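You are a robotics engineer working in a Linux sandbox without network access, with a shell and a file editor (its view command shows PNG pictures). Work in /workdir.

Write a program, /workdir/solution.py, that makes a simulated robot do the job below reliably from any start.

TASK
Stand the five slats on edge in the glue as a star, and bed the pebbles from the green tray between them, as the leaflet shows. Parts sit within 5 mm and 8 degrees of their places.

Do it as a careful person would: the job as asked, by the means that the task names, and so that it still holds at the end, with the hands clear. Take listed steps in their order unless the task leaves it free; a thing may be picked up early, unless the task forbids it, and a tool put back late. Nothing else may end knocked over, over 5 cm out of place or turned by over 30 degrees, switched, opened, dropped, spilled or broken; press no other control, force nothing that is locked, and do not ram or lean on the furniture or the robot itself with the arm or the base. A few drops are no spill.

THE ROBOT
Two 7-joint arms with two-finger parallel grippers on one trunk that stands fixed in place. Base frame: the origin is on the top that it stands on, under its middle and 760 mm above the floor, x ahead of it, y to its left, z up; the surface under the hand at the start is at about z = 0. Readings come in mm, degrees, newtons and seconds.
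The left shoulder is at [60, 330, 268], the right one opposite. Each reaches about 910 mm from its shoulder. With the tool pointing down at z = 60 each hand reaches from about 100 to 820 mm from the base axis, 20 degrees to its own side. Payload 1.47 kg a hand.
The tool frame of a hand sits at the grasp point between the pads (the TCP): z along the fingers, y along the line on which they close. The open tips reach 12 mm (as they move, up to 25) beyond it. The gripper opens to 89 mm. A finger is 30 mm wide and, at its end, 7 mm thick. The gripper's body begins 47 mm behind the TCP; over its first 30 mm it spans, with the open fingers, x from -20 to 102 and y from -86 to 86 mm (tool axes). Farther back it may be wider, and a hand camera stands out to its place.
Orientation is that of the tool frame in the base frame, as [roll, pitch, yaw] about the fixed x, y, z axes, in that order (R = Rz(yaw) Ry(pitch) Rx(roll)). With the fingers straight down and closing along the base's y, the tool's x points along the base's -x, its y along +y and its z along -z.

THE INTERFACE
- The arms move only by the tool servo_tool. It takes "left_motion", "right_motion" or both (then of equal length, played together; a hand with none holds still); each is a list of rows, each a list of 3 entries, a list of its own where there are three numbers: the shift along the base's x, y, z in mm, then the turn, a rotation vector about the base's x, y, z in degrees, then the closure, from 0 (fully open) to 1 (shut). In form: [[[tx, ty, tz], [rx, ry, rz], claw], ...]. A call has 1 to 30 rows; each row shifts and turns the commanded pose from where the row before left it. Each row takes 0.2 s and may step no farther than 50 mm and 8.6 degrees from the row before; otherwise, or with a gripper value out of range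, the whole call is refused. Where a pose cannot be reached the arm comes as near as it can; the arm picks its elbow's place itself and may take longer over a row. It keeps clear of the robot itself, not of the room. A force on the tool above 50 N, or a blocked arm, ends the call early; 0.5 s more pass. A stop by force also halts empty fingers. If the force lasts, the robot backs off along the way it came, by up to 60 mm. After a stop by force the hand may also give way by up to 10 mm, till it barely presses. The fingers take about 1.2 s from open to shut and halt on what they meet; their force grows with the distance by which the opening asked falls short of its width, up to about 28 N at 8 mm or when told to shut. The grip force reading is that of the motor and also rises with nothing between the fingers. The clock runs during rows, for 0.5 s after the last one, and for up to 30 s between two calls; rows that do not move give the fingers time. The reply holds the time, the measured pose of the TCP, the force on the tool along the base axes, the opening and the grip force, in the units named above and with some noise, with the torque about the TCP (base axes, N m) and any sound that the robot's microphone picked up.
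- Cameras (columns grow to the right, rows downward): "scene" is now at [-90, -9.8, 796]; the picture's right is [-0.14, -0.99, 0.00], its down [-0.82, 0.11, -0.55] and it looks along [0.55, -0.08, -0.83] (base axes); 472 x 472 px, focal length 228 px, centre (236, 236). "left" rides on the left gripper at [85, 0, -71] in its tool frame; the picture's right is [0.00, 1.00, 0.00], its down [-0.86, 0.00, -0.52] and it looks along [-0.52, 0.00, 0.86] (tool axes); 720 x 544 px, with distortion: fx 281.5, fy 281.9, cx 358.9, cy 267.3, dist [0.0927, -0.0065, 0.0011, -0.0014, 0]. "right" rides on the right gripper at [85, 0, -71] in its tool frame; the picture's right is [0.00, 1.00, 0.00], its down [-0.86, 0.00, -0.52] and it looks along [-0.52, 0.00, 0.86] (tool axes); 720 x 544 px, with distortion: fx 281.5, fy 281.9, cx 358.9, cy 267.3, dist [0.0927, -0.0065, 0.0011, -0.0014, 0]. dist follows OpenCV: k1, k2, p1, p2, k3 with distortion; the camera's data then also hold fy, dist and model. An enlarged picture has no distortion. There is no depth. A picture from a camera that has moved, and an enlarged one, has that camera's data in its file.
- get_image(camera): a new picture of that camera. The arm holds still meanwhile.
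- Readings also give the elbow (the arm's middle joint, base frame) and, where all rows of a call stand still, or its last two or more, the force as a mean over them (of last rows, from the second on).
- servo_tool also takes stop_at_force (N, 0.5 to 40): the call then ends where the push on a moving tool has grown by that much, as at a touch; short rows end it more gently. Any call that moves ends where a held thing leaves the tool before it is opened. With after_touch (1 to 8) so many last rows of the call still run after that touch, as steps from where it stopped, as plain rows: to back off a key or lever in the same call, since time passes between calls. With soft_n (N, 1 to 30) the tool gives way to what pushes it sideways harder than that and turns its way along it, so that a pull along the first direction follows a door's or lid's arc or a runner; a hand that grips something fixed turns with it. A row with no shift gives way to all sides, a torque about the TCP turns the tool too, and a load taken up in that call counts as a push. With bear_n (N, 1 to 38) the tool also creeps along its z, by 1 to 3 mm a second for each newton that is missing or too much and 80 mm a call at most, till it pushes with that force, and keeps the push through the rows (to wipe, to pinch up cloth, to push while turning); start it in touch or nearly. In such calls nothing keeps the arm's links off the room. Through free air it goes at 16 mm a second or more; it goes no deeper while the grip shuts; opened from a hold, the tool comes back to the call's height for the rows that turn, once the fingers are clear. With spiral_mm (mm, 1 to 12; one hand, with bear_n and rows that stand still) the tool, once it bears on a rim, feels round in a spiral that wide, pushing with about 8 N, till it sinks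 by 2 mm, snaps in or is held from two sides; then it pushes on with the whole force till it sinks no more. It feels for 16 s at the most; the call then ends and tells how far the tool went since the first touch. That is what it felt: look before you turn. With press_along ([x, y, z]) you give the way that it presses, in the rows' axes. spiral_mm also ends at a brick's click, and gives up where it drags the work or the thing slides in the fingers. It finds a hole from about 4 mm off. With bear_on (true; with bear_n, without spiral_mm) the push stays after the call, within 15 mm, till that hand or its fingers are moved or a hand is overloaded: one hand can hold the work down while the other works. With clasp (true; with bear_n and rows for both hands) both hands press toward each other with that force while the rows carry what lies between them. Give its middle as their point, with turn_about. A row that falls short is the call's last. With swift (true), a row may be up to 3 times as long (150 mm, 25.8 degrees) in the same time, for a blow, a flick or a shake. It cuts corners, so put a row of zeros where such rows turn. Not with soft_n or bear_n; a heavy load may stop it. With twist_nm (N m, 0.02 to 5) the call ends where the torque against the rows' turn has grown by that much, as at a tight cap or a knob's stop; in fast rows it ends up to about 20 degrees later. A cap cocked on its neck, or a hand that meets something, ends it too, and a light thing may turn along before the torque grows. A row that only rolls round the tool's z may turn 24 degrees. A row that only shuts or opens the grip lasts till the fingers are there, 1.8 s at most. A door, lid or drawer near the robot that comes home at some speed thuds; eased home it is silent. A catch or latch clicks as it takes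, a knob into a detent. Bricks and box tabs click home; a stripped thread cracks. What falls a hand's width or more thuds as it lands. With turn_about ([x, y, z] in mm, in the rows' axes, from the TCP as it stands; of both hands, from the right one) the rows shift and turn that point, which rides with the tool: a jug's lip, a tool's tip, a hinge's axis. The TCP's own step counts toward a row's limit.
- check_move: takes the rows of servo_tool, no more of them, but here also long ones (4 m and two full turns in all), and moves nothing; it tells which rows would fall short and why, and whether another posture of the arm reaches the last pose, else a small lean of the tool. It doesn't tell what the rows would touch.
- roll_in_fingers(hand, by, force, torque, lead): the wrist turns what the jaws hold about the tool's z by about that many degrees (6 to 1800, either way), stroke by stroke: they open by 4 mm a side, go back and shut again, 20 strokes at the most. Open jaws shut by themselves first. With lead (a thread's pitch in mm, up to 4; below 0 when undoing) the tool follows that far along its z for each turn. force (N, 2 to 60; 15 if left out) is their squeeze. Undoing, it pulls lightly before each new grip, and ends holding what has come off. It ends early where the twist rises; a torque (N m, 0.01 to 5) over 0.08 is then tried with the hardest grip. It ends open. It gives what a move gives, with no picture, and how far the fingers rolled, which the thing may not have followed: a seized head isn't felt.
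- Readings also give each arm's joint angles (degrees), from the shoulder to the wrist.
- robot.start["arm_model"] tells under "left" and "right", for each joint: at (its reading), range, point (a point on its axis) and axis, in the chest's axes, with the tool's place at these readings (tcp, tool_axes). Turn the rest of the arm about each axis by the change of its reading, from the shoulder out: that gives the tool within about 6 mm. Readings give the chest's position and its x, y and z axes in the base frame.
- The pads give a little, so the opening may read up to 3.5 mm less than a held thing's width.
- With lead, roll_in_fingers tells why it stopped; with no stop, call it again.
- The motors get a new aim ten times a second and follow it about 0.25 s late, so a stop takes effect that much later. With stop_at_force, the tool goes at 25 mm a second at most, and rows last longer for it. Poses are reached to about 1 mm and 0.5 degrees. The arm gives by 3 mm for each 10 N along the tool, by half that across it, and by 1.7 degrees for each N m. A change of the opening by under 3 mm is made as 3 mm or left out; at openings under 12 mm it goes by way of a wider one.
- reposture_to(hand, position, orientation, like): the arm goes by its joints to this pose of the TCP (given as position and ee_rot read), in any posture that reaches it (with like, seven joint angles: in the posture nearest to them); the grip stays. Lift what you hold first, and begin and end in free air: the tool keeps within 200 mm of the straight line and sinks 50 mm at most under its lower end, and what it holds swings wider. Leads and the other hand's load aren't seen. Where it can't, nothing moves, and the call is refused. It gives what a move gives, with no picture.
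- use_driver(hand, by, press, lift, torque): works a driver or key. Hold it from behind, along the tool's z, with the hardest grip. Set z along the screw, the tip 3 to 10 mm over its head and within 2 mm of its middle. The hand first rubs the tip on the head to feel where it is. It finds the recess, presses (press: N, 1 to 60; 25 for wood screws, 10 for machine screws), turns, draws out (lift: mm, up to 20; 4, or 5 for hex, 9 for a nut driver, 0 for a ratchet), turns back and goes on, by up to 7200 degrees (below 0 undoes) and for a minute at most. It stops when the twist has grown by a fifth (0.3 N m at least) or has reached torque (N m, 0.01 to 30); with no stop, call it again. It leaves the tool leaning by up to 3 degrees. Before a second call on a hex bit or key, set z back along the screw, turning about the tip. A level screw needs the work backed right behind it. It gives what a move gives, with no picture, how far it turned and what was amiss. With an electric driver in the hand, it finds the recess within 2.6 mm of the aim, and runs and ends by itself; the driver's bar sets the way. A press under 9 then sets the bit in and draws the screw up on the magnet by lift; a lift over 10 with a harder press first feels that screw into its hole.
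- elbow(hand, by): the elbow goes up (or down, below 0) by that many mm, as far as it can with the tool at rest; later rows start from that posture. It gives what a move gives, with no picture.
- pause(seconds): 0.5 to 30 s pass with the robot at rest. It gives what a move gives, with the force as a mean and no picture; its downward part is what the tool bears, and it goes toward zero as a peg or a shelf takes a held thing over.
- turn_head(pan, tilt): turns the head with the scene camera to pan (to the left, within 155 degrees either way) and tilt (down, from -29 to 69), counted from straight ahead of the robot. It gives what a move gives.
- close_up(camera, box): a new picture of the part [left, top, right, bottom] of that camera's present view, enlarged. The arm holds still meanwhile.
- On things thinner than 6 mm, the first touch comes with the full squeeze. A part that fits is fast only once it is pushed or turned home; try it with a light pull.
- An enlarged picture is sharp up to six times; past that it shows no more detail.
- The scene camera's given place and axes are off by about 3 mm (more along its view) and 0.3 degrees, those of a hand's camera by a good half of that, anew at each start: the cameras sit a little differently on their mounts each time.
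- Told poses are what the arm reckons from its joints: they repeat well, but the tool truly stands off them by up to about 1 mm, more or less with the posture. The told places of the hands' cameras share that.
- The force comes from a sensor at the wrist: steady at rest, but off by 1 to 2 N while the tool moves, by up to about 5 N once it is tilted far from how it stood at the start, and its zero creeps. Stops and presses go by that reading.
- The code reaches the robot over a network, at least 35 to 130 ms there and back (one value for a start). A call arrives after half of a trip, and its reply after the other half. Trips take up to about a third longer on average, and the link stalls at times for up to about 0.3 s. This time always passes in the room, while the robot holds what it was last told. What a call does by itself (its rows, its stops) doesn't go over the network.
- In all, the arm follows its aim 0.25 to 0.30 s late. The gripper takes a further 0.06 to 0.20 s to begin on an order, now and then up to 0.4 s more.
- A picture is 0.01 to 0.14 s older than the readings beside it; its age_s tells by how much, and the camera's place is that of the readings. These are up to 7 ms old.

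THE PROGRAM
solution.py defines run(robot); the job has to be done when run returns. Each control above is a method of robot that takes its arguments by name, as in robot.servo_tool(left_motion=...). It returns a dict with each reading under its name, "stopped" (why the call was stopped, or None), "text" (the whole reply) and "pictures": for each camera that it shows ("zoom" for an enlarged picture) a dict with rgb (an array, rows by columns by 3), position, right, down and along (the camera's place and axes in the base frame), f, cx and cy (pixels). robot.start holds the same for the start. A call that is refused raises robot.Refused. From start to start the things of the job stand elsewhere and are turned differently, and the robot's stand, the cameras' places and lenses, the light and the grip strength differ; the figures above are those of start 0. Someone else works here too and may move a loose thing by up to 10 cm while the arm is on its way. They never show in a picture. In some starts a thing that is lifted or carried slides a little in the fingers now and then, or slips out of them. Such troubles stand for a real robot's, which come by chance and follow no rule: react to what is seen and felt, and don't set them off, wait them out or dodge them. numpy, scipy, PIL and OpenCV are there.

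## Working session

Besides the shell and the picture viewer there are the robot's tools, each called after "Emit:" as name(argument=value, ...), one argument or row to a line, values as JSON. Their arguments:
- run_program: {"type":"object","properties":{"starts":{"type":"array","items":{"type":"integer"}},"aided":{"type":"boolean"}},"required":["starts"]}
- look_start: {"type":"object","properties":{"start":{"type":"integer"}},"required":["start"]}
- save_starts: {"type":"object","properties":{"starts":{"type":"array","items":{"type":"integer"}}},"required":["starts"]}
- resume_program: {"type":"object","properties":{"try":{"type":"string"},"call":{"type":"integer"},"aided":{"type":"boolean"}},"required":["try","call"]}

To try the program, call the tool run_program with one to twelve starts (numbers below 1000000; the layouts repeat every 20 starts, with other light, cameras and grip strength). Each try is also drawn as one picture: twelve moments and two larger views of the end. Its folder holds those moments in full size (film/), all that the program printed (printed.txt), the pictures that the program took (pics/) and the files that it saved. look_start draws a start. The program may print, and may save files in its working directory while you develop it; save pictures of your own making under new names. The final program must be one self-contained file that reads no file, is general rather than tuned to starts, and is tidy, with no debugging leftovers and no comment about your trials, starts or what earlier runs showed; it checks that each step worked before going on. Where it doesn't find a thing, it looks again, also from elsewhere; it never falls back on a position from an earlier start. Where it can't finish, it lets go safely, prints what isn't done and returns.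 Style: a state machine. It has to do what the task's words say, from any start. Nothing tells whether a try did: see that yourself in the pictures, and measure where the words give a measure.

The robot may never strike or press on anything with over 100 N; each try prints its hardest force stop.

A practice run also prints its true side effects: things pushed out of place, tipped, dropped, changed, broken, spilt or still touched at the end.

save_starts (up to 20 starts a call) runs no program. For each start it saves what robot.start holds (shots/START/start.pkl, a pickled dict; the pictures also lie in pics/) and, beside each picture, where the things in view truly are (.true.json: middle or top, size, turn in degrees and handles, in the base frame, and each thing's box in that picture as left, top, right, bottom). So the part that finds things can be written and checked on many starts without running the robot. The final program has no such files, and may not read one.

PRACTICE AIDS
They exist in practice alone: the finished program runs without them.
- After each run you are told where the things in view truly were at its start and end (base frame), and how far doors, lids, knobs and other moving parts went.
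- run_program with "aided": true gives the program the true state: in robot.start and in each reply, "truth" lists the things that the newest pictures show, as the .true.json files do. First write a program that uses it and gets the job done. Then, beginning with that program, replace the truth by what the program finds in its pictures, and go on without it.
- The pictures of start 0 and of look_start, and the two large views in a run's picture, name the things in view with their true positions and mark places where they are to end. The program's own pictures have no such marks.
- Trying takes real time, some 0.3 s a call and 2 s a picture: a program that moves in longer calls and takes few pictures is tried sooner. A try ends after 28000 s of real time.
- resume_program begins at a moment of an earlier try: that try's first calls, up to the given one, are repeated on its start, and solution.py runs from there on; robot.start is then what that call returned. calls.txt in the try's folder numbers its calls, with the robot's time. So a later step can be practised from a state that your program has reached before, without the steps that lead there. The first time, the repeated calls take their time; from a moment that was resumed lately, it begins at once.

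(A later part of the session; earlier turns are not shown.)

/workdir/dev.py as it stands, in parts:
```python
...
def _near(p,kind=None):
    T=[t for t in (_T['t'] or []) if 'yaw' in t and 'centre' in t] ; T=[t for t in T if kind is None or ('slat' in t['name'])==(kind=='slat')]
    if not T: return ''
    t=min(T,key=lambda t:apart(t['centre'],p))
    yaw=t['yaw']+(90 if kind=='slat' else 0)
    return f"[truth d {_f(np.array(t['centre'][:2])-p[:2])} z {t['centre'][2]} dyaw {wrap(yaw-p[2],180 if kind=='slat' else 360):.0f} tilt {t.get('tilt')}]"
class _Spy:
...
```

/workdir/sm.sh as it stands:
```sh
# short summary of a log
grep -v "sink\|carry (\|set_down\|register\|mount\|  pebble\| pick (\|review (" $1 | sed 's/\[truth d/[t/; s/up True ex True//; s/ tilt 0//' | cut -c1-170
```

Emit:
run_program(
  starts=[24,29,31,33,36,39],
  aided=true,
)

```text
start 24: the program ran to its end; ended at 1688 s after 918 calls; force stops 0; side effects: none; picture: runs/022_start24/film.png
truly, at the start (base frame, mm): painted slat middle [312.0, 267.0, 19.0], turned -83.0 degrees; painted slat middle [317.0, 227.0, 19.0], turned -83.0 degrees; painted slat middle [322.0, 187.0, 19.0], turned -83.0 degrees; painted slat middle [326.0, 147.0, 19.0], turned -83.0 degrees; painted slat middle [331.0, 108.0, 19.0], turned -83.0 degrees; oval pebble middle [504.0, -254.0, 13.0], turned -5.0 degrees; oval pebble middle [450.0, -403.0, 13.0], turned 4.0 degrees; oval pebble middle [509.0, -402.0, 12.0], turned -11.0 degrees; oval pebble middle [395.0, -302.0, 12.0], turned -10.0 degrees; oval pebble middle [509.0, -350.0, 12.0], turned -10.0 degrees; oval pebble middle [396.0, -201.0, 12.0], turned 4.0 degrees; oval pebble middle [507.0, -202.0, 12.0], turned -23.0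 degrees; oval pebble middle [393.0, -253.0, 12.0], turned -20.0 degrees; oval pebble middle [396.0, -403.0, 12.0], turned -15.0 degrees; oval pebble middle [449.0, -303.0, 12.0], turned 12.0 degrees; oval pebble middle [448.0, -253.0, 12.0], turned 16.0 degrees
truly, at the end (base frame, mm): painted slat middle [409.0, -7.0, 19.0], turned -51.0 degrees; painted slat middle [237.0, -49.0, 26.0], turned 1.0 degrees; painted slat middle [238.0, -47.0, 40.0], turned 1.0 degrees; painted slat middle [239.0, -50.0, 11.0], turned 2.0 degrees; painted slat middle [360.0, -46.0, 19.0], turned 1.0 degrees; oval pebble middle [401.0, -45.0, 17.0], turned 2.0 degrees; oval pebble middle [315.0, -47.0, 17.0], turned 2.0 degrees; oval pebble middle [284.0, -67.0, 17.0], turned -109.0 degrees; oval pebble middle [283.0, -27.0, 17.0], turned -69.0 degrees; oval pebble middle [433.0, -23.0, 17.0], turned -108.0 degrees; oval pebble middle [340.0, -88.0, 17.0], turned -103.0 degrees; oval pebble middle [378.0, -88.0, 17.0], turned -70.0 degrees; oval pebble middle [338.0, -3.0, 17.0], turned -73.0 degrees; oval pebble middle [377.0, 0.0, 17.0], turned -104.0 degrees; oval pebble middle [312.0, 14.0, 16.0], turned -33.0 degrees; oval pebble middle [405.0, -105.0, 16.0], turned -35.0 degrees
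CARRY: the slat part has left the fingers
PICK: the slat part does not show where it was
STAND_UP: the right arm did not get there: out of reach
FIND: no slat part is to be found
FIND: no slat part is to be found
FIND: no slat part is to be found
FIND: no slat part is to be found
CARRY: the black part has left the fingers
CARRY: the black part has left the fingers
FIND: no slat part is to be found
FIND: no slat part is to be found
Not done: the slat part at [-50.0, 38.0] on the board.
Not done: the slat part at [50.0, -38.0] on the board.
Not done: the slat part at [-50.0, -38.0] on the board.

start 29: the program ran to its end; ended at 1754 s after 928 calls; force stops 0; side effects: none; picture: runs/022_start29/film.png
truly, at the start (base frame, mm): painted slat middle [334.0, 210.0, 19.0], turned -83.0 degrees; painted slat middle [339.0, 171.0, 19.0], turned -83.0 degrees; painted slat middle [344.0, 131.0, 19.0], turned -83.0 degrees; painted slat middle [349.0, 91.0, 19.0], turned -83.0 degrees; painted slat middle [354.0, 51.0, 19.0], turned -83.0 degrees; oval pebble middle [502.0, -294.0, 13.0], turned -5.0 degrees; oval pebble middle [449.0, -444.0, 13.0], turned 5.0 degrees; oval pebble middle [508.0, -443.0, 12.0], turned -10.0 degrees; oval pebble middle [394.0, -343.0, 12.0], turned -10.0 degrees; oval pebble middle [508.0, -390.0, 12.0], turned -10.0 degrees; oval pebble middle [394.0, -242.0, 12.0], turned 5.0 degrees; oval pebble middle [506.0, -242.0, 12.0], turned -23.0 degrees; oval pebble middle [391.0, -294.0, 12.0], turned -20.0 degrees; oval pebble middle [396.0, -444.0, 12.0], turned -14.0 degrees; oval pebble middle [447.0, -343.0, 12.0], turned 12.0 degrees; oval pebble middle [447.0, -294.0, 12.0], turned 17.0 degrees
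truly, at the end (base frame, mm): painted slat middle [309.0, -138.0, 19.0], turned -47.0 degrees; painted slat middle [412.0, -130.0, 19.0], turned -124.0 degrees; painted slat middle [304.0, -61.0, 19.0], turned -124.0 degrees; painted slat middle [231.0, -99.0, 11.0], turned 2.0 degrees; painted slat middle [357.0, -96.0, 19.0], turned 5.0 degrees; oval pebble middle [315.0, -100.0, 17.0], turned 5.0 degrees; oval pebble middle [400.0, -94.0, 17.0], turned 3.0 degrees; oval pebble middle [284.0, -121.0, 17.0], turned -105.0 degrees; oval pebble middle [281.0, -81.0, 17.0], turned -66.0 degrees; oval pebble middle [434.0, -68.0, 17.0], turned -103.0 degrees; oval pebble middle [335.0, -54.0, 16.0], turned -72.0 degrees; oval pebble middle [382.0, -137.0, 16.0], turned -71.0 degrees; oval pebble middle [377.0, -50.0, 16.0], turned -101.0 degrees; oval pebble middle [339.0, -140.0, 16.0], turned -101.0 degrees; oval pebble middle [447.0, -294.0, 12.0], turned 17.0 degrees; oval pebble middle [412.0, -63.0, 16.0], turned 84.0 degrees
CARRY: the slat part has left the fingers
PICK: a finger met something beside the slat part
PICK: a finger met something beside the slat part
PICK: a finger met something beside the slat part
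PICK: a finger met something beside the slat part
PICK: a finger met something beside the slat part
PICK: a finger met something beside the slat part
PICK: a finger met something beside the slat part
PICK: a finger met something beside the slat part
STAND_UP: the second hand took no hold of the slat
CARRY: the left arm did not get there: out of reach
PICK: the left arm was stopped as it rose: stopped in row 7 (left hand): the held thing left the tool; the commanded pose is now the measured one
PICK: the right arm did not get there: out of reach
CARRY: the tan part has left the fingers
CARRY: the grey part has left the fingers
PICK: a finger met something beside the grey part
PICK: a finger met something beside the grey part
PICK: a finger met something beside the grey part
PICK: a finger met something beside the grey part
PICK: a finger met something beside the grey part
PICK: a finger met something beside the grey part
PICK: a finger met something beside the grey part
PICK: a finger met something beside the grey part
PICK: a finger met something beside the grey part
PICK: a finger met something beside the grey part
PICK: a finger met something beside the grey part
PICK: a finger met something beside the grey part
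PICK: a finger met something beside the grey part
PICK: a finger met something beside the grey part
PICK: a finger met something beside the grey part
PICK: a finger met something beside the grey part
Not done: the slat part at [50.0, 38.0] on the board.
Not done: the grey part at [46.0, 61.0] on the board.
Not done: the grey part at [-46.0, 61.0] on the board.
Not done: the grey part at [46.0, -61.0] on the board.
Not done: the grey part at [-46.0, -61.0] on the board.

start 31: the program ran to its end; ended at 1354 s after 746 calls; force stops 0; side effects: none; picture: runs/022_start31/film.png
truly, at the start (base frame, mm): painted slat middle [399.0, 299.0, 19.0], turned -95.0 degrees; painted slat middle [396.0, 259.0, 19.0], turned -95.0 degrees; painted slat middle [392.0, 219.0, 19.0], turned -95.0 degrees; painted slat middle [388.0, 179.0, 19.0], turned -95.0 degrees; painted slat middle [385.0, 139.0, 19.0], turned -95.0 degrees; oval pebble middle [504.0, -204.0, 13.0], turned -5.0 degrees; oval pebble middle [450.0, -353.0, 13.0], turned 4.0 degrees; oval pebble middle [509.0, -352.0, 12.0], turned -11.0 degrees; oval pebble middle [395.0, -252.0, 12.0], turned -10.0 degrees; oval pebble middle [509.0, -300.0, 12.0], turned -10.0 degrees; oval pebble middle [396.0, -151.0, 12.0], turned 4.0 degrees; oval pebble middle [507.0, -152.0, 12.0], turned -23.0 degrees; oval pebble middle [393.0, -203.0, 12.0], turned -20.0 degrees; oval pebble middle [396.0, -353.0, 12.0], turned -15.0 degrees; oval pebble middle [449.0, -253.0, 12.0], turned 12.0 degrees; oval pebble middle [448.0, -203.0, 12.0], turned 16.0 degrees
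truly, at the end (base frame, mm): painted slat middle [307.0, -34.0, 19.0], turned 130.0 degrees; painted slat middle [413.0, -30.0, 19.0], turned -126.0 degrees; painted slat middle [305.0, 43.0, 19.0], turned -126.0 degrees; painted slat middle [359.0, 7.0, 19.0], turned -178.0 degrees; painted slat middle [410.0, 46.0, 19.0], turned 130.0 degrees; oval pebble middle [282.0, -15.0, 17.0], turned -107.0 degrees; oval pebble middle [435.0, 30.0, 17.0], turned -109.0 degrees; oval pebble middle [337.0, 49.0, 16.0], turned -74.0 degrees; oval pebble middle [337.0, -37.0, 16.0], turned -103.0 degrees; oval pebble middle [315.0, -56.0, 16.0], turned -142.0 degrees; oval pebble middle [403.0, 70.0, 16.0], turned -140.0 degrees; round pebble middle [316.0, -444.0, 9.0], turned 4.0 degrees; large angular pebble middle [303.0, -465.0, 9.0], turned 79.0 degrees; chipped pebble middle [296.0, -440.0, 10.0], turned 69.0 degrees; veined angular pebble middle [324.0, -460.0, 7.0], turned -44.0 degrees; large speckled angular pebble middle [312.0, -420.0, 9.0], turned 99.0 degrees
truly, parts that move: blower dial turns from 0 (shut) to 100 (open) degrees: 0 at the start, 0 to 0 on the way, 0 at the end
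CARRY: the slat part has left the fingers
PICK: the right arm did not get there: out of reach
CARRY: the tan part has left the fingers
CARRY: the black part has left the fingers
The star is complete.

start 33: the program ran to its end; ended at 1711 s after 921 calls; force stops 0; side effects: none; picture: runs/022_start33/film.png
truly, at the start (base frame, mm): painted slat middle [423.0, 259.0, 19.0], turned -115.0 degrees; painted slat middle [405.0, 223.0, 19.0], turned -115.0 degrees; painted slat middle [388.0, 187.0, 19.0], turned -115.0 degrees; painted slat middle [371.0, 151.0, 19.0], turned -115.0 degrees; painted slat middle [354.0, 115.0, 19.0], turned -115.0 degrees; oval pebble middle [504.0, -254.0, 13.0], turned -5.0 degrees; oval pebble middle [450.0, -403.0, 13.0], turned 4.0 degrees; oval pebble middle [509.0, -402.0, 12.0], turned -11.0 degrees; oval pebble middle [395.0, -302.0, 12.0], turned -10.0 degrees; oval pebble middle [509.0, -350.0, 12.0], turned -10.0 degrees; oval pebble middle [396.0, -201.0, 12.0], turned 4.0 degrees; oval pebble middle [507.0, -202.0, 12.0], turned -23.0 degrees; oval pebble middle [393.0, -253.0, 12.0], turned -20.0 degrees; oval pebble middle [396.0, -403.0, 12.0], turned -15.0 degrees; oval pebble middle [442.0, -292.0, 12.0], turned -1.0 degrees; oval pebble middle [448.0, -253.0, 12.0], turned 16.0 degrees
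truly, at the end (base frame, mm): painted slat middle [307.0, -85.0, 19.0], turned 129.0 degrees; painted slat middle [411.0, -82.0, 19.0], turned -127.0 degrees; painted slat middle [305.0, -8.0, 19.0], turned -126.0 degrees; painted slat middle [410.0, -6.0, 19.0], turned -51.0 degrees; painted slat middle [359.0, -46.0, 19.0], turned -179.0 degrees; oval pebble middle [315.0, -49.0, 17.0], turned 2.0 degrees; oval pebble middle [282.0, -27.0, 17.0], turned -68.0 degrees; oval pebble middle [281.0, -67.0, 17.0], turned -105.0 degrees; oval pebble middle [435.0, -24.0, 17.0], turned -109.0 degrees; oval pebble middle [381.0, -89.0, 16.0], turned -71.0 degrees; oval pebble middle [337.0, -91.0, 16.0], turned -103.0 degrees; oval pebble middle [380.0, -1.0, 16.0], turned -104.0 degrees; oval pebble middle [313.0, -109.0, 16.0], turned -143.0 degrees; oval pebble middle [403.0, 16.0, 16.0], turned -142.0 degrees; oval pebble middle [405.0, -105.0, 16.0], turned -34.0 degrees; speckled round pebble middle [313.0, -443.0, 10.0], turned -109.0 degrees
CARRY: the slat part has left the fingers
PICK: the right arm did not get there: out of reach
CARRY: the red part has left the fingers
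PICK: a finger met something beside the black part
PICK: a finger met something beside the black part
CARRY: the red part has left the fingers
The star is complete.

start 36: the program ran to its end; ended at 1801 s after 949 calls; force stops 0; side effects: none; picture: runs/022_start36/film.png
truly, at the start (base frame, mm): painted slat middle [423.0, 250.0, 19.0], turned -116.0 degrees; painted slat middle [406.0, 213.0, 19.0], turned -116.0 degrees; painted slat middle [389.0, 177.0, 19.0], turned -116.0 degrees; painted slat middle [372.0, 141.0, 19.0], turned -116.0 degrees; painted slat middle [355.0, 105.0, 19.0], turned -116.0 degrees; oval pebble middle [504.0, -254.0, 13.0], turned -5.0 degrees; oval pebble middle [450.0, -403.0, 13.0], turned 4.0 degrees; oval pebble middle [509.0, -402.0, 12.0], turned -11.0 degrees; oval pebble middle [395.0, -302.0, 12.0], turned -10.0 degrees; oval pebble middle [509.0, -350.0, 12.0], turned -10.0 degrees; oval pebble middle [396.0, -201.0, 12.0], turned 4.0 degrees; oval pebble middle [507.0, -202.0, 12.0], turned -23.0 degrees; oval pebble middle [393.0, -253.0, 12.0], turned -20.0 degrees; oval pebble middle [396.0, -403.0, 12.0], turned -15.0 degrees; oval pebble middle [449.0, -303.0, 12.0], turned 12.0 degrees; oval pebble middle [448.0, -253.0, 12.0], turned 16.0 degrees
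truly, at the end (base frame, mm): painted slat middle [233.0, -52.0, 11.0], turned -179.0 degrees; painted slat middle [236.0, -49.0, 26.0], turned 1.0 degrees; painted slat middle [310.0, -11.0, 19.0], turned -125.0 degrees; painted slat middle [416.0, -7.0, 19.0], turned 130.0 degrees; painted slat middle [363.0, -49.0, 19.0], turned 2.0 degrees; oval pebble middle [407.0, -46.0, 17.0], turned 1.0 degrees; oval pebble middle [320.0, -49.0, 17.0], turned 3.0 degrees; oval pebble middle [290.0, -70.0, 17.0], turned -107.0 degrees; oval pebble middle [288.0, -29.0, 17.0], turned -68.0 degrees; oval pebble middle [440.0, -64.0, 17.0], turned -65.0 degrees; oval pebble middle [441.0, -25.0, 17.0], turned -109.0 degrees; oval pebble middle [346.0, -91.0, 16.0], turned -102.0 degrees; oval pebble middle [387.0, -89.0, 16.0], turned -74.0 degrees; oval pebble middle [343.0, -3.0, 16.0], turned -74.0 degrees; oval pebble middle [411.0, -106.0, 16.0], turned -33.0 degrees; oval pebble middle [408.0, 14.0, 16.0], turned -141.0 degrees
truly, parts that move: blower dial turns from 0 (shut) to 100 (open) degrees: 0 at the start, 0 to 0 on the way, 0 at the end
SET_DOWN: the slat part came to rest 32 mm above the glue
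CARRY: the slat part has left the fingers
PICK: a finger met something beside the slat part
PICK: a finger met something beside the slat part
PICK: a finger met something beside the slat part
PICK: the slat part does not show where it was
SET_DOWN: the slat part came to rest 27 mm above the glue
STAND_UP: the right arm did not get there: out of reach
STAND_UP: the second hand took no hold of the slat
FIND: no slat part is to be found
PICK: the slat part does not show where it was
FIND: no slat part is to be found
FIND: no slat part is to be found
FIND: no slat part is to be found
CARRY: the black part has left the fingers
Not done: the slat part at [50.0, -38.0] on the board.
Not done: the slat part at [-50.0, -38.0] on the board.

start 39: the program ran to its end; ended at 1562 s after 853 calls; force stops 0; side effects: none; picture: runs/022_start39/film.png
truly, at the start (base frame, mm): painted slat middle [341.0, 268.0, 19.0], turned -72.0 degrees; painted slat middle [354.0, 230.0, 19.0], turned -72.0 degrees; painted slat middle [366.0, 192.0, 19.0], turned -72.0 degrees; painted slat middle [379.0, 154.0, 19.0], turned -72.0 degrees; painted slat middle [391.0, 116.0, 19.0], turned -72.0 degrees; oval pebble middle [504.0, -254.0, 13.0], turned -5.0 degrees; oval pebble middle [450.0, -403.0, 13.0], turned 4.0 degrees; oval pebble middle [509.0, -402.0, 12.0], turned -11.0 degrees; oval pebble middle [395.0, -302.0, 12.0], turned -10.0 degrees; oval pebble middle [509.0, -350.0, 12.0], turned -10.0 degrees; oval pebble middle [396.0, -201.0, 12.0], turned 4.0 degrees; oval pebble middle [507.0, -202.0, 12.0], turned -23.0 degrees; oval pebble middle [393.0, -253.0, 12.0], turned -20.0 degrees; oval pebble middle [396.0, -403.0, 12.0], turned -15.0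 degrees; oval pebble middle [449.0, -303.0, 12.0], turned 12.0 degrees; oval pebble middle [448.0, -253.0, 12.0], turned 16.0 degrees
truly, at the end (base frame, mm): painted slat middle [307.0, -85.0, 19.0], turned -50.0 degrees; painted slat middle [411.0, -83.0, 19.0], turned -126.0 degrees; painted slat middle [305.0, -9.0, 19.0], turned -126.0 degrees; painted slat middle [409.0, -5.0, 19.0], turned -50.0 degrees; painted slat middle [358.0, -45.0, 19.0], turned 5.0 degrees; oval pebble middle [316.0, -48.0, 17.0], turned 3.0 degrees; oval pebble middle [283.0, -69.0, 17.0], turned -109.0 degrees; oval pebble middle [283.0, -28.0, 17.0], turned -68.0 degrees; oval pebble middle [435.0, -23.0, 17.0], turned -109.0 degrees; oval pebble middle [336.0, 0.0, 16.0], turned -75.0 degrees; oval pebble middle [382.0, -88.0, 16.0], turned -73.0 degrees; oval pebble middle [339.0, -90.0, 16.0], turned -103.0 degrees; oval pebble middle [313.0, -109.0, 16.0], turned -143.0 degrees; oval pebble middle [402.0, 16.0, 16.0], turned -142.0 degrees; oval pebble middle [406.0, -105.0, 16.0], turned -33.0 degrees; speckled round pebble middle [313.0, -443.0, 10.0], turned -109.0 degrees
CARRY: the slat part has left the fingers
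STAND_UP: the second hand took no hold of the slat
PICK: the right arm did not get there: out of reach
CARRY: the tan part has left the fingers
CARRY: the right arm did not get there: stopped in row 4 (right hand): the held thing left the tool; the commanded pose is now the measured one
PICK: a finger met something beside the black part
PICK: a finger met something beside the black part
PICK: a finger met something beside the black part
PICK: a finger met something beside the black part
PICK: a finger met something beside the black part
PICK: a finger met something beside the black part
The star is complete.
```

```bash
cd /workdir && grep -v "sink\|register\|mount\|  pebble" runs/022_start24/log.txt | sed 's/\[truth d/[t/; s/up True ex True//; s/ tilt 0//' | cut -c1-230 | head -75
```

```text
DROPS {'rand': 2, 4: 0.7711607927115571, 17: 0.5113139844737823, 19: 0.8985950048051357}
22 t40 p9 prepare (5.0)
24 t41 p10 review (1.1) board [358.8, -44.85, 1.79] white [208.0, 198.0, 193.0] n 0
28 t50 p12 find (3.8) slat [331.9, 108.5, 6.7] 8.0 True of 4 [t [-0.9, -0.5] z 19.0 dyaw 0]
28 t50 p12 plan (0.2) slat grasp [0.0, 0.0, 0.0] w 8.0 10.0 6.0 cost 0.0 to [0.0, 0.0, 90.0] shift [0.0, 0.0] room 50.0
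36 t65 p13 pick (0.1) [330.4, 108.4, 76.6, 7.0, 0.0, -0.0] op 8.1 j [80.0, -9.0, -42.0, 153.0, -10.0, 34.0, -126.0] el [94.0, 341.0, 564.0] [330.8, 107.7, 6.8]
39 t70 p14 carry (0.2) [358.9, -44.4, 75.8, 91.8, -0.2, -0.2] op 8.1 j [89.0, 19.0, -39.0, 125.0, 18.0, 41.0, -49.0] el [94.0, 196.0, 532.0] 
44 t79 p14 set_down (0.0) [358.6, -44.7, 76.0, 91.9, 0.1, 0.4] op 12.0 j [89.0, 19.0, -39.0, 125.0, 19.0, 42.0, -50.0] el [94.0, 196.0, 532.0] 
46 t83 p15 review (1.5) board [358.53, -44.33, 1.78] white [208.0, 198.0, 193.0] n 1
       slat [0.0, 0.0, 90.0] err [0.7, 0.8, 0.2] 1.1  [t [-1.2, -0.5] z 19.0 dyaw 0]
51 t94 p17 find (4.2) slat [327.0, 148.1, 6.8] 8.0 True of 3 [t [-1.0, -0.1] z 19.0 dyaw 0]
51 t94 p17 plan (0.3) slat grasp [0.0, 0.0, 0.0] w 8.0 10.0 6.0 cost 0.1 to [50.1, 37.6, 38.0] shift [2.4, 1.1] room 28.1
59 t110 p18 pick (0.1) [326.7, 147.3, 75.6, 7.1, -0.3, -0.1] op 8.1 j [106.0, -38.0, -76.0, 154.0, -52.0, 50.0, -100.0] el [155.0, 480.0, 507.0] [326.3, 147.5, 6.8]
62 t113 p19 carry (0.1) [410.0, -4.9, 76.4, 39.6, -0.1, 0.1] op 8.1 j [162.0, -35.0, -115.0, 122.0, -42.0, 51.0, -67.0] el [250.0, 340.0, 497.0] 
67 t122 p19 set_down (0.0) [409.8, -4.3, 75.3, 39.6, -0.2, 0.1] op 12.0 j [163.0, -35.0, -115.0, 122.0, -42.0, 50.0, -67.0] el [250.0, 340.0, 497.0] 
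70 t128 p20 review (1.4) board [358.53, -44.62, 1.81] white [208.0, 198.0, 193.0] n 2
       slat [50.1, 37.6, 38.0] err [3.0, 1.8, -0.1] 3.5  [t [-0.4, -0.4] z 19.0 dyaw 0]
75 t138 p22 find (3.0) slat [322.4, 187.8, 6.8] 8.0 True of 2 [t [-1.4, -0.8] z 19.0 dyaw 0]
75 t138 p22 plan (0.2) slat grasp [0.0, 0.0, 180.0] w 8.0 10.0 6.0 cost 0.0 to [-50.1, 37.6, -38.0] shift [-1.8, 1.1] room 28.7
83 t149 p23 pick (0.2) [323.2, 188.1, 76.1, 187.3, 0.3, -0.1] op 8.1 j [52.0, -18.0, -26.0, 162.0, -14.0, 35.0, 46.0] el [50.0, 380.0, 561.0] [322.7, 187.9, 6.9]
86 t153 p24 carry (0.1) [305.2, -8.1, 76.7, 143.6, -0.2, -0.2] op 8.1 j [69.0, 5.0, -15.0, 139.0, 2.0, 36.0, 16.0] el [100.0, 262.0, 555.0] 
91 t162 p24 set_down (0.0) [305.0, -8.1, 77.0, 143.6, 0.1, -0.2] op 12.0 j [69.0, 5.0, -14.0, 139.0, 2.0, 36.0, 16.0] el [100.0, 263.0, 555.0] 
93 t164 p25 review (1.6) board [359.06, -45.0, 1.89] white [208.0, 198.0, 193.0] n 3
       slat [-50.1, 37.6, -38.0] err [-2.1, 2.3, -0.2] 3.1  [t [-1.6, -0.2] z 19.0 dyaw 0]
98 t174 p27 find (2.8) slat [317.6, 227.9, 7.0] 8.0 True of 1 [t [-0.6, -0.9] z 19.0 dyaw -0]
98 t174 p27 plan (0.2) slat grasp [0.0, 0.0, 180.0] w 8.0 10.0 6.0 cost 0.1 to [50.1, -37.6, -38.0] shift [2.4, -1.1] room 28.0
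106 t186 p28 pick (0.1) [317.4, 228.0, 76.1, 186.8, 0.4, 0.2] op 8.1 j [42.0, -23.0, -23.0, 167.0, -16.0, 35.0, 40.0] el [20.0, 393.0, 556.0] [317.4, 227.8, 7.0]
   FORCED DROP row 10 of 16
107 t190 p28 carry (0.0) [412.5, -81.4, 75.8, 144.1, -0.3, 0.3] op 0.0 j [61.0, 25.0, -13.0, 110.0, 8.0, 45.0, 8.0] el [153.0, 185.0, 511.0] 
!! CARRY: the slat part has left the fingers
108 t191 p28 recover (0.0) [412.5, -81.5, 75.8, 144.1, -0.3, 0.3] op 0.0 j [61.0, 26.0, -13.0, 110.0, 8.0, 45.0, 8.0] el [153.0, 185.0, 511.0] 
110 t194 p29 review (2.0) board [358.45, -45.38, 1.59] white [208.0, 198.0, 193.0] n 4
       STRAY slat [65.1, 16.4, 36.4] False True 0.79 [t [-1.0, -0.8] z 12.0 dyaw 3 tilt 90]
       STRAY slat [53.4, -31.1, 136.6] False True 0.68 [t [-0.7, -1.0] z 18.0 dyaw 80 tilt 91]
       slat [50.1, -37.6, -38.0] err [3.3, 6.5, -5.4] 7.3 up False ex True [t [-0.7, -1.0] z 18.0 dyaw 80 tilt 91]
110 t194 p29 find (0.0) slat [423.0, -27.2, 38.0] 8.3 False of 1 [t [-1.0, -0.8] z 12.0 dyaw 3 tilt 90]
110 t194 p29 plan (0.0) slat grasp [32.0, 0.0, 180.0] w 21.3 2.0 6.0 cost 0.0 to ASIDE shift [423.0, -27.2, 38.0] room 44.8
112 t199 p30 pick (0.1) [448.4, -7.7, 76.1, 217.9, -0.2, -0.3] op 32.7 j [57.0, 21.0, -16.0, 117.0, 9.0, 43.0, 73.0] el [157.0, 210.0, 522.0] [423.0, -27.2, 38.0]
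!! PICK: the slat part does not show where it was
112 t199 p30 recover (0.0) [448.4, -7.7, 76.1, 217.9, -0.2, -0.3] op 32.7 j [57.0, 21.0, -16.0, 117.0, 9.0, 43.0, 73.0] el [157.0, 210.0, 522.0] 
114 t202 p31 review (1.6) board [358.69, -45.54, 1.76] white [208.0, 198.0, 193.0] n 4
       STRAY slat [64.6, 16.1, 36.2] False True 0.70 [t [-0.8, -0.5] z 12.0 dyaw -62 tilt 90]
       STRAY slat [51.3, -34.8, 133.9] False True 0.64 [t [-1.1, -1.3] z 18.0 dyaw 80 tilt 91]
       slat [50.1, -37.6, -38.0] err [1.2, 2.8, -8.1] 3.1 up False ex True [t [-1.1, -1.3] z 18.0 dyaw 80 tilt 91]
114 t202 p31 find (0.0) slat [422.8, -27.5, 38.0] 8.3 False of 1 [t [-0.8, -0.5] z 12.0 dyaw -62 tilt 90]
114 t202 p31 plan (0.0) slat grasp [32.0, 0.0, 180.0] w 21.3 2.0 6.0 cost 0.0 to ASIDE shift [422.8, -27.5, 38.0] room 48.1
122 t215 p32 pick (0.1) [448.0, -7.4, 76.3, 218.4, 0.3, 0.1] op 21.3 j [57.0, 21.0, -17.0, 118.0, 8.0, 42.0, 74.0] el [155.0, 210.0, 523.0] [422.8, -27.5, 38.0]
133 t241 p32 stand_up (0.1) [318.1, -17.5, 118.2, 359.7, 0.0, 45.2] op 8.1 j [115.0, -41.0, -87.0, 164.0, -11.0, -2.0, -148.0] el [188.0, -481.0, 490.0] 
133 t241 p32 recover (0.1) [318.1, -17.5, 118.2, 359.7, 0.0, 45.2] op 8.1 j [115.0, -41.0, -87.0, 164.0, -11.0, -2.0, -148.0] el [188.0, -481.0, 490.0] 
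136 t251 p32 carry (0.0) [231.9, -81.5, 75.7, 91.8, -0.1, -0.1] op 8.1 j [29.0, 12.0, 30.0, 132.0, 170.0, -38.0, -26.0] el [140.0, -256.0, 545.0] 
141 t261 p32 set_down (0.0) [232.3, -81.5, 75.6, 91.8, 0.2, -0.1] op 12.0 j [28.0, 12.0, 31.0, 131.0, 169.0, -38.0, -25.0] el [142.0, -255.0, 544.0] 
143 t265 p33 review (1.7) board [357.43, -45.06, 1.34] white [187.0, 178.0, 170.0] n 3
       STRAY slat [60.8, -49.5, 147.8] False True 0.75 [t [0.6, -1.9] z 12.0 dyaw 80 tilt 90]
147 t276 p34 find (0.1) slat [420.9, -93.5, 149.4] 8.3 False of 1 [t [-0.9, -1.5] z 12.0 dyaw 80 tilt 90]
147 t276 p34 plan (0.0) slat grasp [-32.0, 0.0, 0.0] w 21.3 2.0 6.0 cost 0.0 to ASIDE shift [420.9, -93.5, 149.4] room 50.0
155 t288 p35 pick (0.1) [449.0, -110.0, 75.4, 150.0, -0.3, 0.1] op 21.3 j [10.0, 44.0, 48.0, 96.0, -37.0, 58.0, 41.0] el [278.0, 251.0, 455.0] [421.2, -93.8, 149.8]
   TEXT right hand out of reach, approached as far as the arm can: row 14 (row 14: joint 6, 7 at its end (1 is at the shoulder); short by 13.0 mm and 6.0 degrees)
   TEXT right hand out of reach, approached as far as the arm can: row 1 (row 1: joint 6, 7 at its end (1 is at the shoulder); short by 12.0 mm and 6.0 degrees)
   TEXT right hand out of reach, approached as far as the arm can: row 1 (row 1: joint 6, 7 at its end (1 is at the shoulder); short by 13.0 mm and 7.0 degrees)
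160 t296 p35 stand_up (0.0) [382.4, 16.3, 116.4, 180.3, 0.0, 45.2] op 21.3 j [-58.0, 44.0, 84.0, 153.0, -12.0, 5.0, 28.0] el [214.0, 479.0, 475.0] 
!! STAND_UP: the right arm did not get there: out of reach
163 t308 p35 recover (0.1) [382.4, 16.3, 116.4, 180.3, 0.0, 45.2] op 21.3 j [-58.0, 44.0, 84.0, 153.0, -12.0, 5.0, 28.0] el [214.0, 479.0, 475.0] 
165 t313 p35 carry (0.0) [232.0, -81.3, 76.4, 91.5, 0.0, 0.1] op 21.3 j [-3.0, 30.0, 72.0, 131.0, -41.0, 47.0, 8.0] el [224.0, 289.0, 513.0] 
169 t319 p35 set_down (0.0) [231.9, -81.6, 76.2, 91.6, -0.1, -0.3] op 25.2 j [-2.0, 30.0, 71.0, 131.0, -40.0, 47.0, 8.0] el [221.0, 287.0, 515.0] 
172 t324 p36 review (1.2) board [358.67, -45.8, 1.57] white [208.0, 198.0, 193.0] n 2
186 t348 p42 find (7.9) slat [312.1, 267.7, 6.9] 8.0 True of 0 [t [-0.1, -0.7] z 19.0 dyaw 0]
186 t348 p42 plan (0.2) slat grasp [0.0, 0.0, 180.0] w 8.0 10.0 6.0 cost 0.1 to [50.1, 37.6, 38.0] shift [2.4, 1.1] room 28.3
194 t360 p43 pick (0.1) [313.1, 266.7, 76.5, 187.3, 0.5, -0.1] op 8.1 j [25.0, -26.0, -14.0, 170.0, -11.0, 36.0, 29.0] el [-11.0, 378.0, 553.0] [312.9, 267.2, 7.0]
197 t365 p44 carry (0.0) [409.5, -6.3, 76.6, 219.4, -0.1, -0.1] op 8.1 j [41.0, 16.0, 3.0, 124.0, -1.0, 40.0, 84.0] el [157.0, 243.0, 536.0] 
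202 t374 p44 set_down (0.0) [409.4, -6.2, 76.2, 219.4, 0.0, -0.1] op 12.0 j [41.0, 16.0, 3.0, 124.0, -2.0, 40.0, 84.0] el [157.0, 243.0, 536.0] 
204 t376 p45 review (1.3) board [359.19, -45.93, 1.57] white [208.0, 198.0, 193.0] n 3
       slat [50.1, 37.6, 38.0] err [1.1, 0.1, -0.2] 1.1  [t [-1.3, -1.2] z 19.0 dyaw -0]
223 t414 p54 find (12.7)
!! FIND: no slat part is to be found
223 t414 p54 recover (0.0) [221.1, 226.7, 221.8, 210.0, 20.1, -0.2] op 88.8 j [36.0, -72.0, 16.0, 167.0, -4.0, 78.0, 73.0] el [-161.0, 474.0, 405.0] 
```

View /workdir/runs/022_start24/film.png

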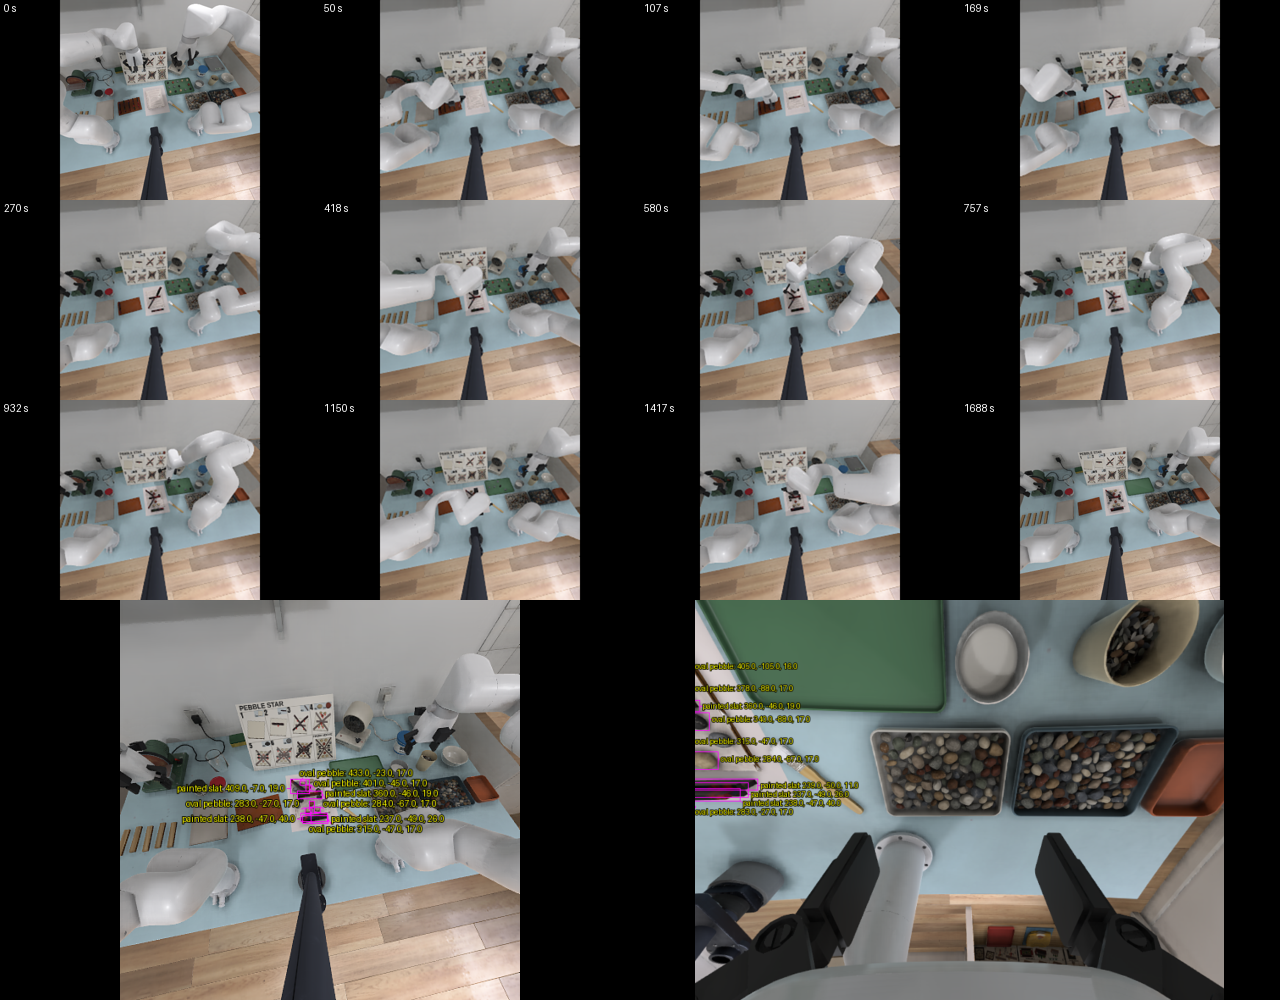

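```bash
cd /workdir && cat > sv.sh <<'E'
grep -v "sink\|register\|mount\|  pebble\|  traced" $1 | sed -E 's/\[truth d/[t/; s/up True ex True//; s/ tilt 0//; s/ el \[[^]]*\]//; s/ white \[[^]]*\]//; s/\.0([],])/\1/g; s/ t[0-9]+ p[0-9]+//; s/ \([0-9.]+\)//; s/out of reach, approached as far as the arm can//' | cut -c1-190
E
echo NATURAL; sh sv.sh runs/014_start3/log.txt | grep -n -B8 -A4 '!!' | head -40; echo; echo S29; sh sv.sh runs/022_start29/log.txt | awk '/FORCED/{f=1} f' | head -100
```

```text
NATURAL
14-62 set_down [408.6, -5.9, 75.8, 39.7, 0.1] op 20.0 j [153, -67, -93, 119, -71, 76, -52] 
15-65 review board [357.27, -46.15, 1.56] n 2
16-       slat [50.1, 37.6, 38] err [1.2, 0.5, 0.1] 1.3  [t [0.5, 0.7] z 19.0 dyaw 0]
17-68 find slat [370.4, 178.4, 25.7] 8.0 True of 4 [t [-0.4, 0.6] z 19.0 dyaw 0]
18-68 plan grasp [0, 0, 180] w 8.0 10.0 6.0 cost 0.0 to [-50.1, 37.6, -38] shift [-1.8, 1.1] room 24.8
19-76 pick [370, 178.7, 76.7, 205.8, 0.1] op 8.0 j [127, 42, -98, 149, 55, 53, 11] [370.3, 178.7, 25.7]
20-   STOP stopped in row 8 (left hand): the held thing left the tool; the commanded pose is now the measured one
21-77 carry [308.5, 3.2, 76.5, 147.5, -0.1] op 0.0 j [136, 35, -83, 137, 48, 50, -14] 
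22:!! CARRY: the left arm did not get there: stopped in row 8 (left hand): the held thing left the tool; the commanded pose is now the measured one
23-77 recover [308.5, 3.2, 76.5, 147.5, -0.1] op 0.0 j [136, 35, -83, 137, 48, 50, -14] 
24-80 review board [357.49, -46.52, 1.64] n 2
25-83 find slat [377.1, 30.5, 159.8] 0.0 True of 2 [t [30.9, -36.5] z 19.0 dyaw 60]
26-83 plan grasp [0, 0, 0] w 8.0 10.0 6.0 cost 0.0 to [-50.1, 37.6, -38] shift [-1.8, 1.1] room 24.8
27-85 pick [377.3, 30.2, 76.1, 159.9, -0.2] op 19.5 j [113, 24, -70, 133, 34, 44, -2] [377.1, 30.5, 159.8]
28:!! PICK: the slat part is no longer where it was
29-85 recover [377.3, 30.2, 76.1, 159.9, -0.2] op 19.5 j [113, 24, -70, 133, 34, 44, -2] 
30-88 review board [357.43, -46.4, 1.58] n 2
31-90 find slat [324.6, 53.2, 168.8] 0.0 False of 5 [t [-0.6, 0.8] z 4.0 dyaw 11 tilt 90]
32-90 plan
33:!! PLAN: the fingers have no room at the slat part
34-90 recover [312, 193.8, 260, 179.9, 20.1] op 88.8 j [83, -66, -31, 155, -47, 81, 72] 
35-93 review board [357.54, -46.29, 1.61] n 2
36-95 find slat [324.6, 53, 168.8] 0.0 False of 5 [t [-0.6, 1] z 4.0 dyaw 11 tilt 90]
37-95 plan
38:!! PLAN: the fingers have no room at the slat part
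39-95 recover [311.2, 193.5, 259.6, 180, 20] op 88.8 j [52, -56, -11, 158, -26, 64, 53] 
40-98 review board [357.42, -46.18, 1.58] n 2
41-100 find slat [324.7, 53.8, 168.9] 0.0 False of 6 [t [-0.7, 0.2] z 4.0 dyaw 11 tilt 90]
42-100 plan
43:!! PLAN: the fingers have no room at the slat part
44-100 recover [311.5, 193.9, 259.4, 180, 20] op 88.8 j [51, -56, -11, 158, -26, 64, 52] 
45-103 review board [357.58, -46.34, 1.53] n 2
46-105 find slat [325.1, 53.2, 168.8] 0.0 False of 5 [t [-1.1, 0.8] z 4.0 dyaw 11 tilt 90]
47-105 plan
48:!! PLAN: the fingers have no room at the slat part
49-105 recover [312, 194.3, 259.5, 180, 20] op 88.8 j [51, -56, -11, 158, -26, 64, 52] 
50-108 review board [357.34, -46.27, 1.63] n 2
51-110 find slat [324.9, 53.3, 168.7] 0.0 False of 6 [t [-0.9, 0.7] z 4.0 dyaw 11 tilt 90]
52-110 plan
53:!! PLAN: the fingers have no room at the slat part

S29
   FORCED DROP row 7 of 13
85 carry [306, -57.6, 76.5, 143.4, 0.3, 0.1] op 0.0 j [131, 48, -80, 126, 58, 60, -18] 
!! CARRY: the slat part has left the fingers
85 recover [306, -57.6, 76.5, 143.4, 0.3, 0.1] op 0.0 j [131, 48, -80, 126, 58, 60, -18] 
88 review board [358.65, -94.58, 1.38] n 2
92 find slat [317.3, 11.4, 175.1] 0.0 False of 0 [t [-0.3, -0.4] z 8.0 dyaw -0 tilt 68]
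92 plan slat grasp [32, 0, 180] w 21.3 2.0 6.0 cost 0.0 to ASIDE shift [317.3, 11.4, 175.1] room 14.8
97 pick [286.3, 14.6, 32.6, -5.3, 0, -0.2] op 33.5 j [151, -51, -99, 140, -68, 56, -84] [318.3, 11.6, 174.9]
!! PICK: a finger met something beside the slat part
100 recover [286.8, 14.8, 75.8, -5.3, 0, -0.2] op 37.5 j [145, -50, -89, 140, -61, 60, -87] 
103 review board [358.31, -94.71, 1.38] n 2
107 find slat [317.5, 11.3, 175.6] 0.0 False of 0 [t [-0.5, -0.3] z 8.0 dyaw 0 tilt 68]
107 plan slat grasp [-32, 0, 0] w 21.3 2.0 6.0 cost 0.0 to ASIDE shift [317.5, 11.3, 175.6] room 8.2
112 pick [349.5, 8.9, 32.2, 175.2, -0.1, -0] op 33.5 j [89, 18, -40, 136, 23, 32, 27] [317.4, 11.4, 175.3]
!! PICK: a finger met something beside the slat part
115 recover [348.9, 9.5, 75.7, 175.2, 0, 0.1] op 37.5 j [93, 10, -45, 136, 12, 37, 34] 
117 review board [358.43, -94.82, 1.38] n 2
121 find slat [317.2, 11.2, 175.7] 0.0 False of 0 [t [-0.2, -1.2] z 8.0 dyaw 0 tilt 68]
121 plan slat grasp [24, 0, 180] w 21.3 2.0 6.0 cost 1.0 to ASIDE shift [317.2, 11.2, 175.7] room 13.7
126 pick [295.1, 12.2, 32.6, -4.6, -0.1, 0.2] op 32.9 j [152, -49, -100, 139, -66, 55, -85] [318.7, 10.7, 175.4]
!! PICK: a finger met something beside the slat part
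129 recover [294.7, 12.3, 75.7, -4.6, -0.1, 0.2] op 36.9 j [146, -48, -91, 139, -60, 59, -88] 
132 review board [358.49, -94.82, 1.38] n 2
136 find slat [317.5, 11, 175.7] 0.0 False of 0 [t [-0.5, -1] z 8.0 dyaw 0 tilt 68]
136 plan slat grasp [-24, 0, 0] w 21.3 2.0 6.0 cost 1.0 to ASIDE shift [317.5, 11, 175.7] room 8.7
141 pick [341.6, 8.7, 32.2, 175.2, 0.2, 0.1] op 33.2 j [90, 17, -39, 137, 22, 31, 28] [317.3, 11.2, 175.5]
!! PICK: a finger met something beside the slat part
144 recover [340.5, 9.8, 76, 175.2, 0.2, 0.1] op 36.9 j [94, 9, -45, 137, 10, 36, 36] 
146 review board [358.48, -94.59, 1.41] n 2
150 find slat [317.5, 11, 175.9] 0.0 False of 0 [t [-0.5, -1] z 8.0 dyaw 0 tilt 68]
150 plan slat grasp [40, 0, 180] w 21.3 2.0 6.0 cost 1.0 to ASIDE shift [317.5, 11, 175.9] room 14.8
155 pick [277.6, 12.8, 32.8, -4.2, 0.2, -0.3] op 33.5 j [152, -48, -99, 141, -66, 53, -83] [317.8, 10.8, 175.6]
!! PICK: a finger met something beside the slat part
158 recover [277.8, 13.8, 76, -4.2, 0.1, -0.4] op 37.5 j [145, -47, -89, 141, -59, 58, -86] 
161 review board [358.52, -94.7, 1.37] n 2
165 find slat [317.4, 11.1, 175.8] 0.0 False of 0 [t [-0.4, -1.1] z 8.0 dyaw 0 tilt 68]
165 plan slat grasp [-40, 0, 0] w 21.3 2.0 6.0 cost 1.0 to ASIDE shift [317.4, 11.1, 175.8] room 7.3
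170 pick [357.6, 8.6, 32.1, 175.8, 0, -0.1] op 33.2 j [88, 19, -39, 135, 23, 32, 26] [317.1, 11.4, 175.6]
!! PICK: a finger met something beside the slat part
173 recover [356.9, 8.5, 76.4, 175.8, 0, 0] op 37.2 j [92, 12, -44, 135, 13, 38, 34] 
175 review board [358.4, -94.36, 1.37] n 2
179 find slat [317.2, 10.6, 175.4] 0.0 False of 0 [t [-0.2, -0.6] z 8.0 dyaw 1 tilt 68]
179 plan slat grasp [32, 0, 180] w 21.3 2.0 6.0 cost 2.0 to ASIDE shift [317.2, 10.6, 175.4] room 13.6
184 pick [286.5, 12.8, 32.7, -4.3, -0.3, 0.2] op 33.5 j [152, -48, -100, 140, -66, 54, -84] [318.3, 10.8, 175.7]
!! PICK: a finger met something beside the slat part
187 recover [286.4, 13.4, 75.9, -4.4, 0.1, 0.1] op 37.5 j [146, -47, -90, 140, -59, 59, -88] 
190 review board [358.51, -94.36, 1.37] n 2
194 find slat [317.4, 10.7, 176] 0.0 False of 0 [t [-0.4, -0.7] z 8.0 dyaw -0 tilt 68]
194 plan slat grasp [-32, 0, 0] w 21.3 2.0 6.0 cost 2.0 to ASIDE shift [317.4, 10.7, 176] room 7.5
199 pick [349.4, 8.7, 32.1, 176.1, 0.1, -0.1] op 33.5 j [90, 18, -40, 136, 22, 32, 28] [317, 11.2, 176]
!! PICK: a finger met something beside the slat part
202 recover [349.1, 9, 75.6, 176.1, 0.1, 0.4] op 37.5 j [93, 10, -45, 136, 13, 37, 35] 
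204 review board [358.66, -94.35, 1.39] n 2
208 find slat [317.9, 10.8, 176.1] 0.0 False of 0 [t [-0.9, -0.8] z 8.0 dyaw -0 tilt 68]
208 plan slat grasp [48, 0, 180] w 21.3 2.0 6.0 cost 2.0 to ASIDE shift [317.9, 10.8, 176.1] room 15.0
216 pick [269.9, 14, 76.5, -4.3, -0.4, -0.1] op 22.9 j [145, -46, -88, 142, -59, 58, -85] [316.9, 10.7, 175.9]
226 stand_up [398.3, 16.5, 116.9, 180.1, 0.1, 45.2] op 22.9 j [124, -40, -94, 150, 14, 7, 8] 
!! STAND_UP: the second hand took no hold of the slat
227 recover [398.3, 16.5, 116.9, 180.1, 0.1, 45.2] op 22.9 j [124, -40, -94, 150, 14, 7, 8] 
   TEXT left hand : row 12 (row 12: joint 1 at its end (1 is at the shoulder); short by 11.0 mm and 5.0 degrees)
   TEXT left hand : row 1 (row 1: joint 1 at its end (1 is at the shoulder); short by 14.0 mm and 6.0 degrees)
   TEXT left hand : row 1 (row 1: joint 1 at its end (1 is at the shoulder); short by 14.0 mm and 6.0 degrees)
230 carry [252.8, -126.8, 117.2, 101.9, 0.1, 4.8] op 22.3 j [176, -62, -92, 114, -60, 75, 27] 
!! CARRY: the left arm did not get there: out of reach
232 recover [419.7, 269.8, 290.5, 0.1, 0.2, 0.1] op 22.3 j [38, -24, -24, 128, -10, 75, -161] 
234 carry [231.7, -145.7, 76.5, 91.3, -0.4, -0.1] op 22.3 j [49, 20, 22, 119, -11, 43, -10] 
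239 set_down [231.6, -144.5, 76.2, 91.3, 0, 0] op 26.0 j [49, 20, 22, 120, -11, 42, -11] 
241 review board [358.27, -94.59, 1.42] n 2
245 find slat [230.8, -96.5, 90.8] 0.0 False of 0 [t [-0.8, -0.5] z 4.0 dyaw -8 tilt 90]
245 plan slat grasp [-32, 0, 0] w 21.3 2.0 6.0 cost 0.0 to ASIDE shift [230.8, -96.5, 90.8] room 12.0
   STOP stopped in row 7 (left hand): the held thing left the tool; the commanded pose is now the measured one
253 pick [231.7, -129, 75.4, 90.6, -0.2, 0.2] op 0.0 j [47, 18, 23, 123, -10, 41, -12] [230.5, -96.8, 90.8]
!! PICK: the left arm was stopped as it rose: stopped in row 7 (left hand): the held thing left the tool; the commanded pose is now the measured one
254 recover [231.7, -128.8, 76.1, 90.6, -0.2, 0.2] op 0.0 j [47, 18, 23, 123, -10, 41, -12] 
256 review board [357.9, -94.54, 1.37] n 2
260 find slat [232.4, -104, 90] 0.0 False of 0 [t [-0.4, -1] z 4.0 dyaw 27 tilt 90]
260 plan slat grasp [-32, 0, 0] w 21.3 2.0 6.0 cost 0.0 to ASIDE shift [232.4, -104, 90] room 10.4
268 pick [231.3, -136.3, 75.3, 89.7, 0, 0] op 21.1 j [43, 20, 27, 121, -14, 42, -11] [232.3, -104.2, 90]
279 stand_up [317.7, -17.8, 117.4, 360, 0, 45.3] op 8.1 j [115, -41, -86, 164, -4, -2, -153] 
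279 recover [317.7, -17.8, 117.4, 360, 0, 45.3] op 8.1 j [115, -41, -86, 164, -4, -2, -153] 
282 carry [231.3, -130.2, 76.2, 91.1, -0.2, -0.1] op 8.1 j [-16, 12, 73, 141, 160, -37, -19] 
287 set_down [230.6, -129.2, 75.8, 91.1, 0.3, -0.1] op 12.1 j [-15, 13, 72, 140, 159, -38, -17] 
289 review board [358.16, -95.05, 1.58] n 2
298 find slat [230.2, -96.1, 90.1] 0.0 True of 0 [t [-0.2, -0.9] z 11.0 dyaw 1]
298 plan slat grasp [0, 0, 0] w 8.0 10.0 6.0 cost 0.0 to [-50.1, 37.6, -38] shift [-1.8, 1.1] room 28.5
306 pick [229.6, -96.5, 76.6, 90.5, -0.1, -0.2] op 8.1 j [25, 16, 44, 130, -18, 40, -8] [229.9, -96.4, 90.4]
309 carry [305.3, -57.7, 76.2, 143.2, -0.1, 0] op 8.1 j [25, 14, 33, 130, -12, 39, 30] 
314 set_down [305, -57.1, 75.9, 143.3, 0.4, 0.1] op 12.1 j [25, 14, 33, 131, -12, 38, 30] 
318 review board [358.19, -94.88, 1.38] n 3
       slat [-50.1, 37.6, -38] err [-1.2, 1.9, -0.4] 2.2  [t [-1, -1.4] z 19.0 dyaw 0]
322 find slat [339.5, 169.7, 6.7] 8.0 True of 1 [t [0.5, -0.7] z 19.0 dyaw 0]
322 plan slat grasp [0, 0, 180] w 8.0 10.0 6.0 cost 0.1 to [50.1, -37.6, -38] shift [2.4, -1.1] room 28.7
330 pick [339.9, 170.5, 76.5, 186.7, 0.1, 0.2] op 8.1 j [21, -12, 9, 158, 3, 33, 34] [340.3, 169.8, 6.8]
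333 carry [411.5, -132.6, 76.3, 143.5, -0.2, 0.1] op 8.1 j [36, 33, 19, 100, -13, 50, 25] 
338 set_down [411.6, -132, 76.1, 143, 0.4, 0.3] op 12.1 j [36, 32, 19, 101, -13, 49, 24] 
340 review board [358.31, -95.22, 1.43] n 4
       slat [50.1, -37.6, -38] err [1.2, -0, -0.6] 1.2  [t [-0.5, -0.5] z 19.0 dyaw 0]
344 find slat [334.7, 209.6, 6.8] 8.0 True of 0 [t [0.3, -0.6] z 19.0 dyaw 0]
344 plan slat grasp [0, 0, 0] w 8.0 10.0 6.0 cost 0.0 to [-50.1, -37.6, 38] shift [-1.8, -1.1] room 28.1
352 pick [333.4, 209.7, 75.6, 7, -0.1, 0.2] op 8.1 j [89, -42, -72, 158, -54, 52, -110] [333.7, 210, 6.8]
```

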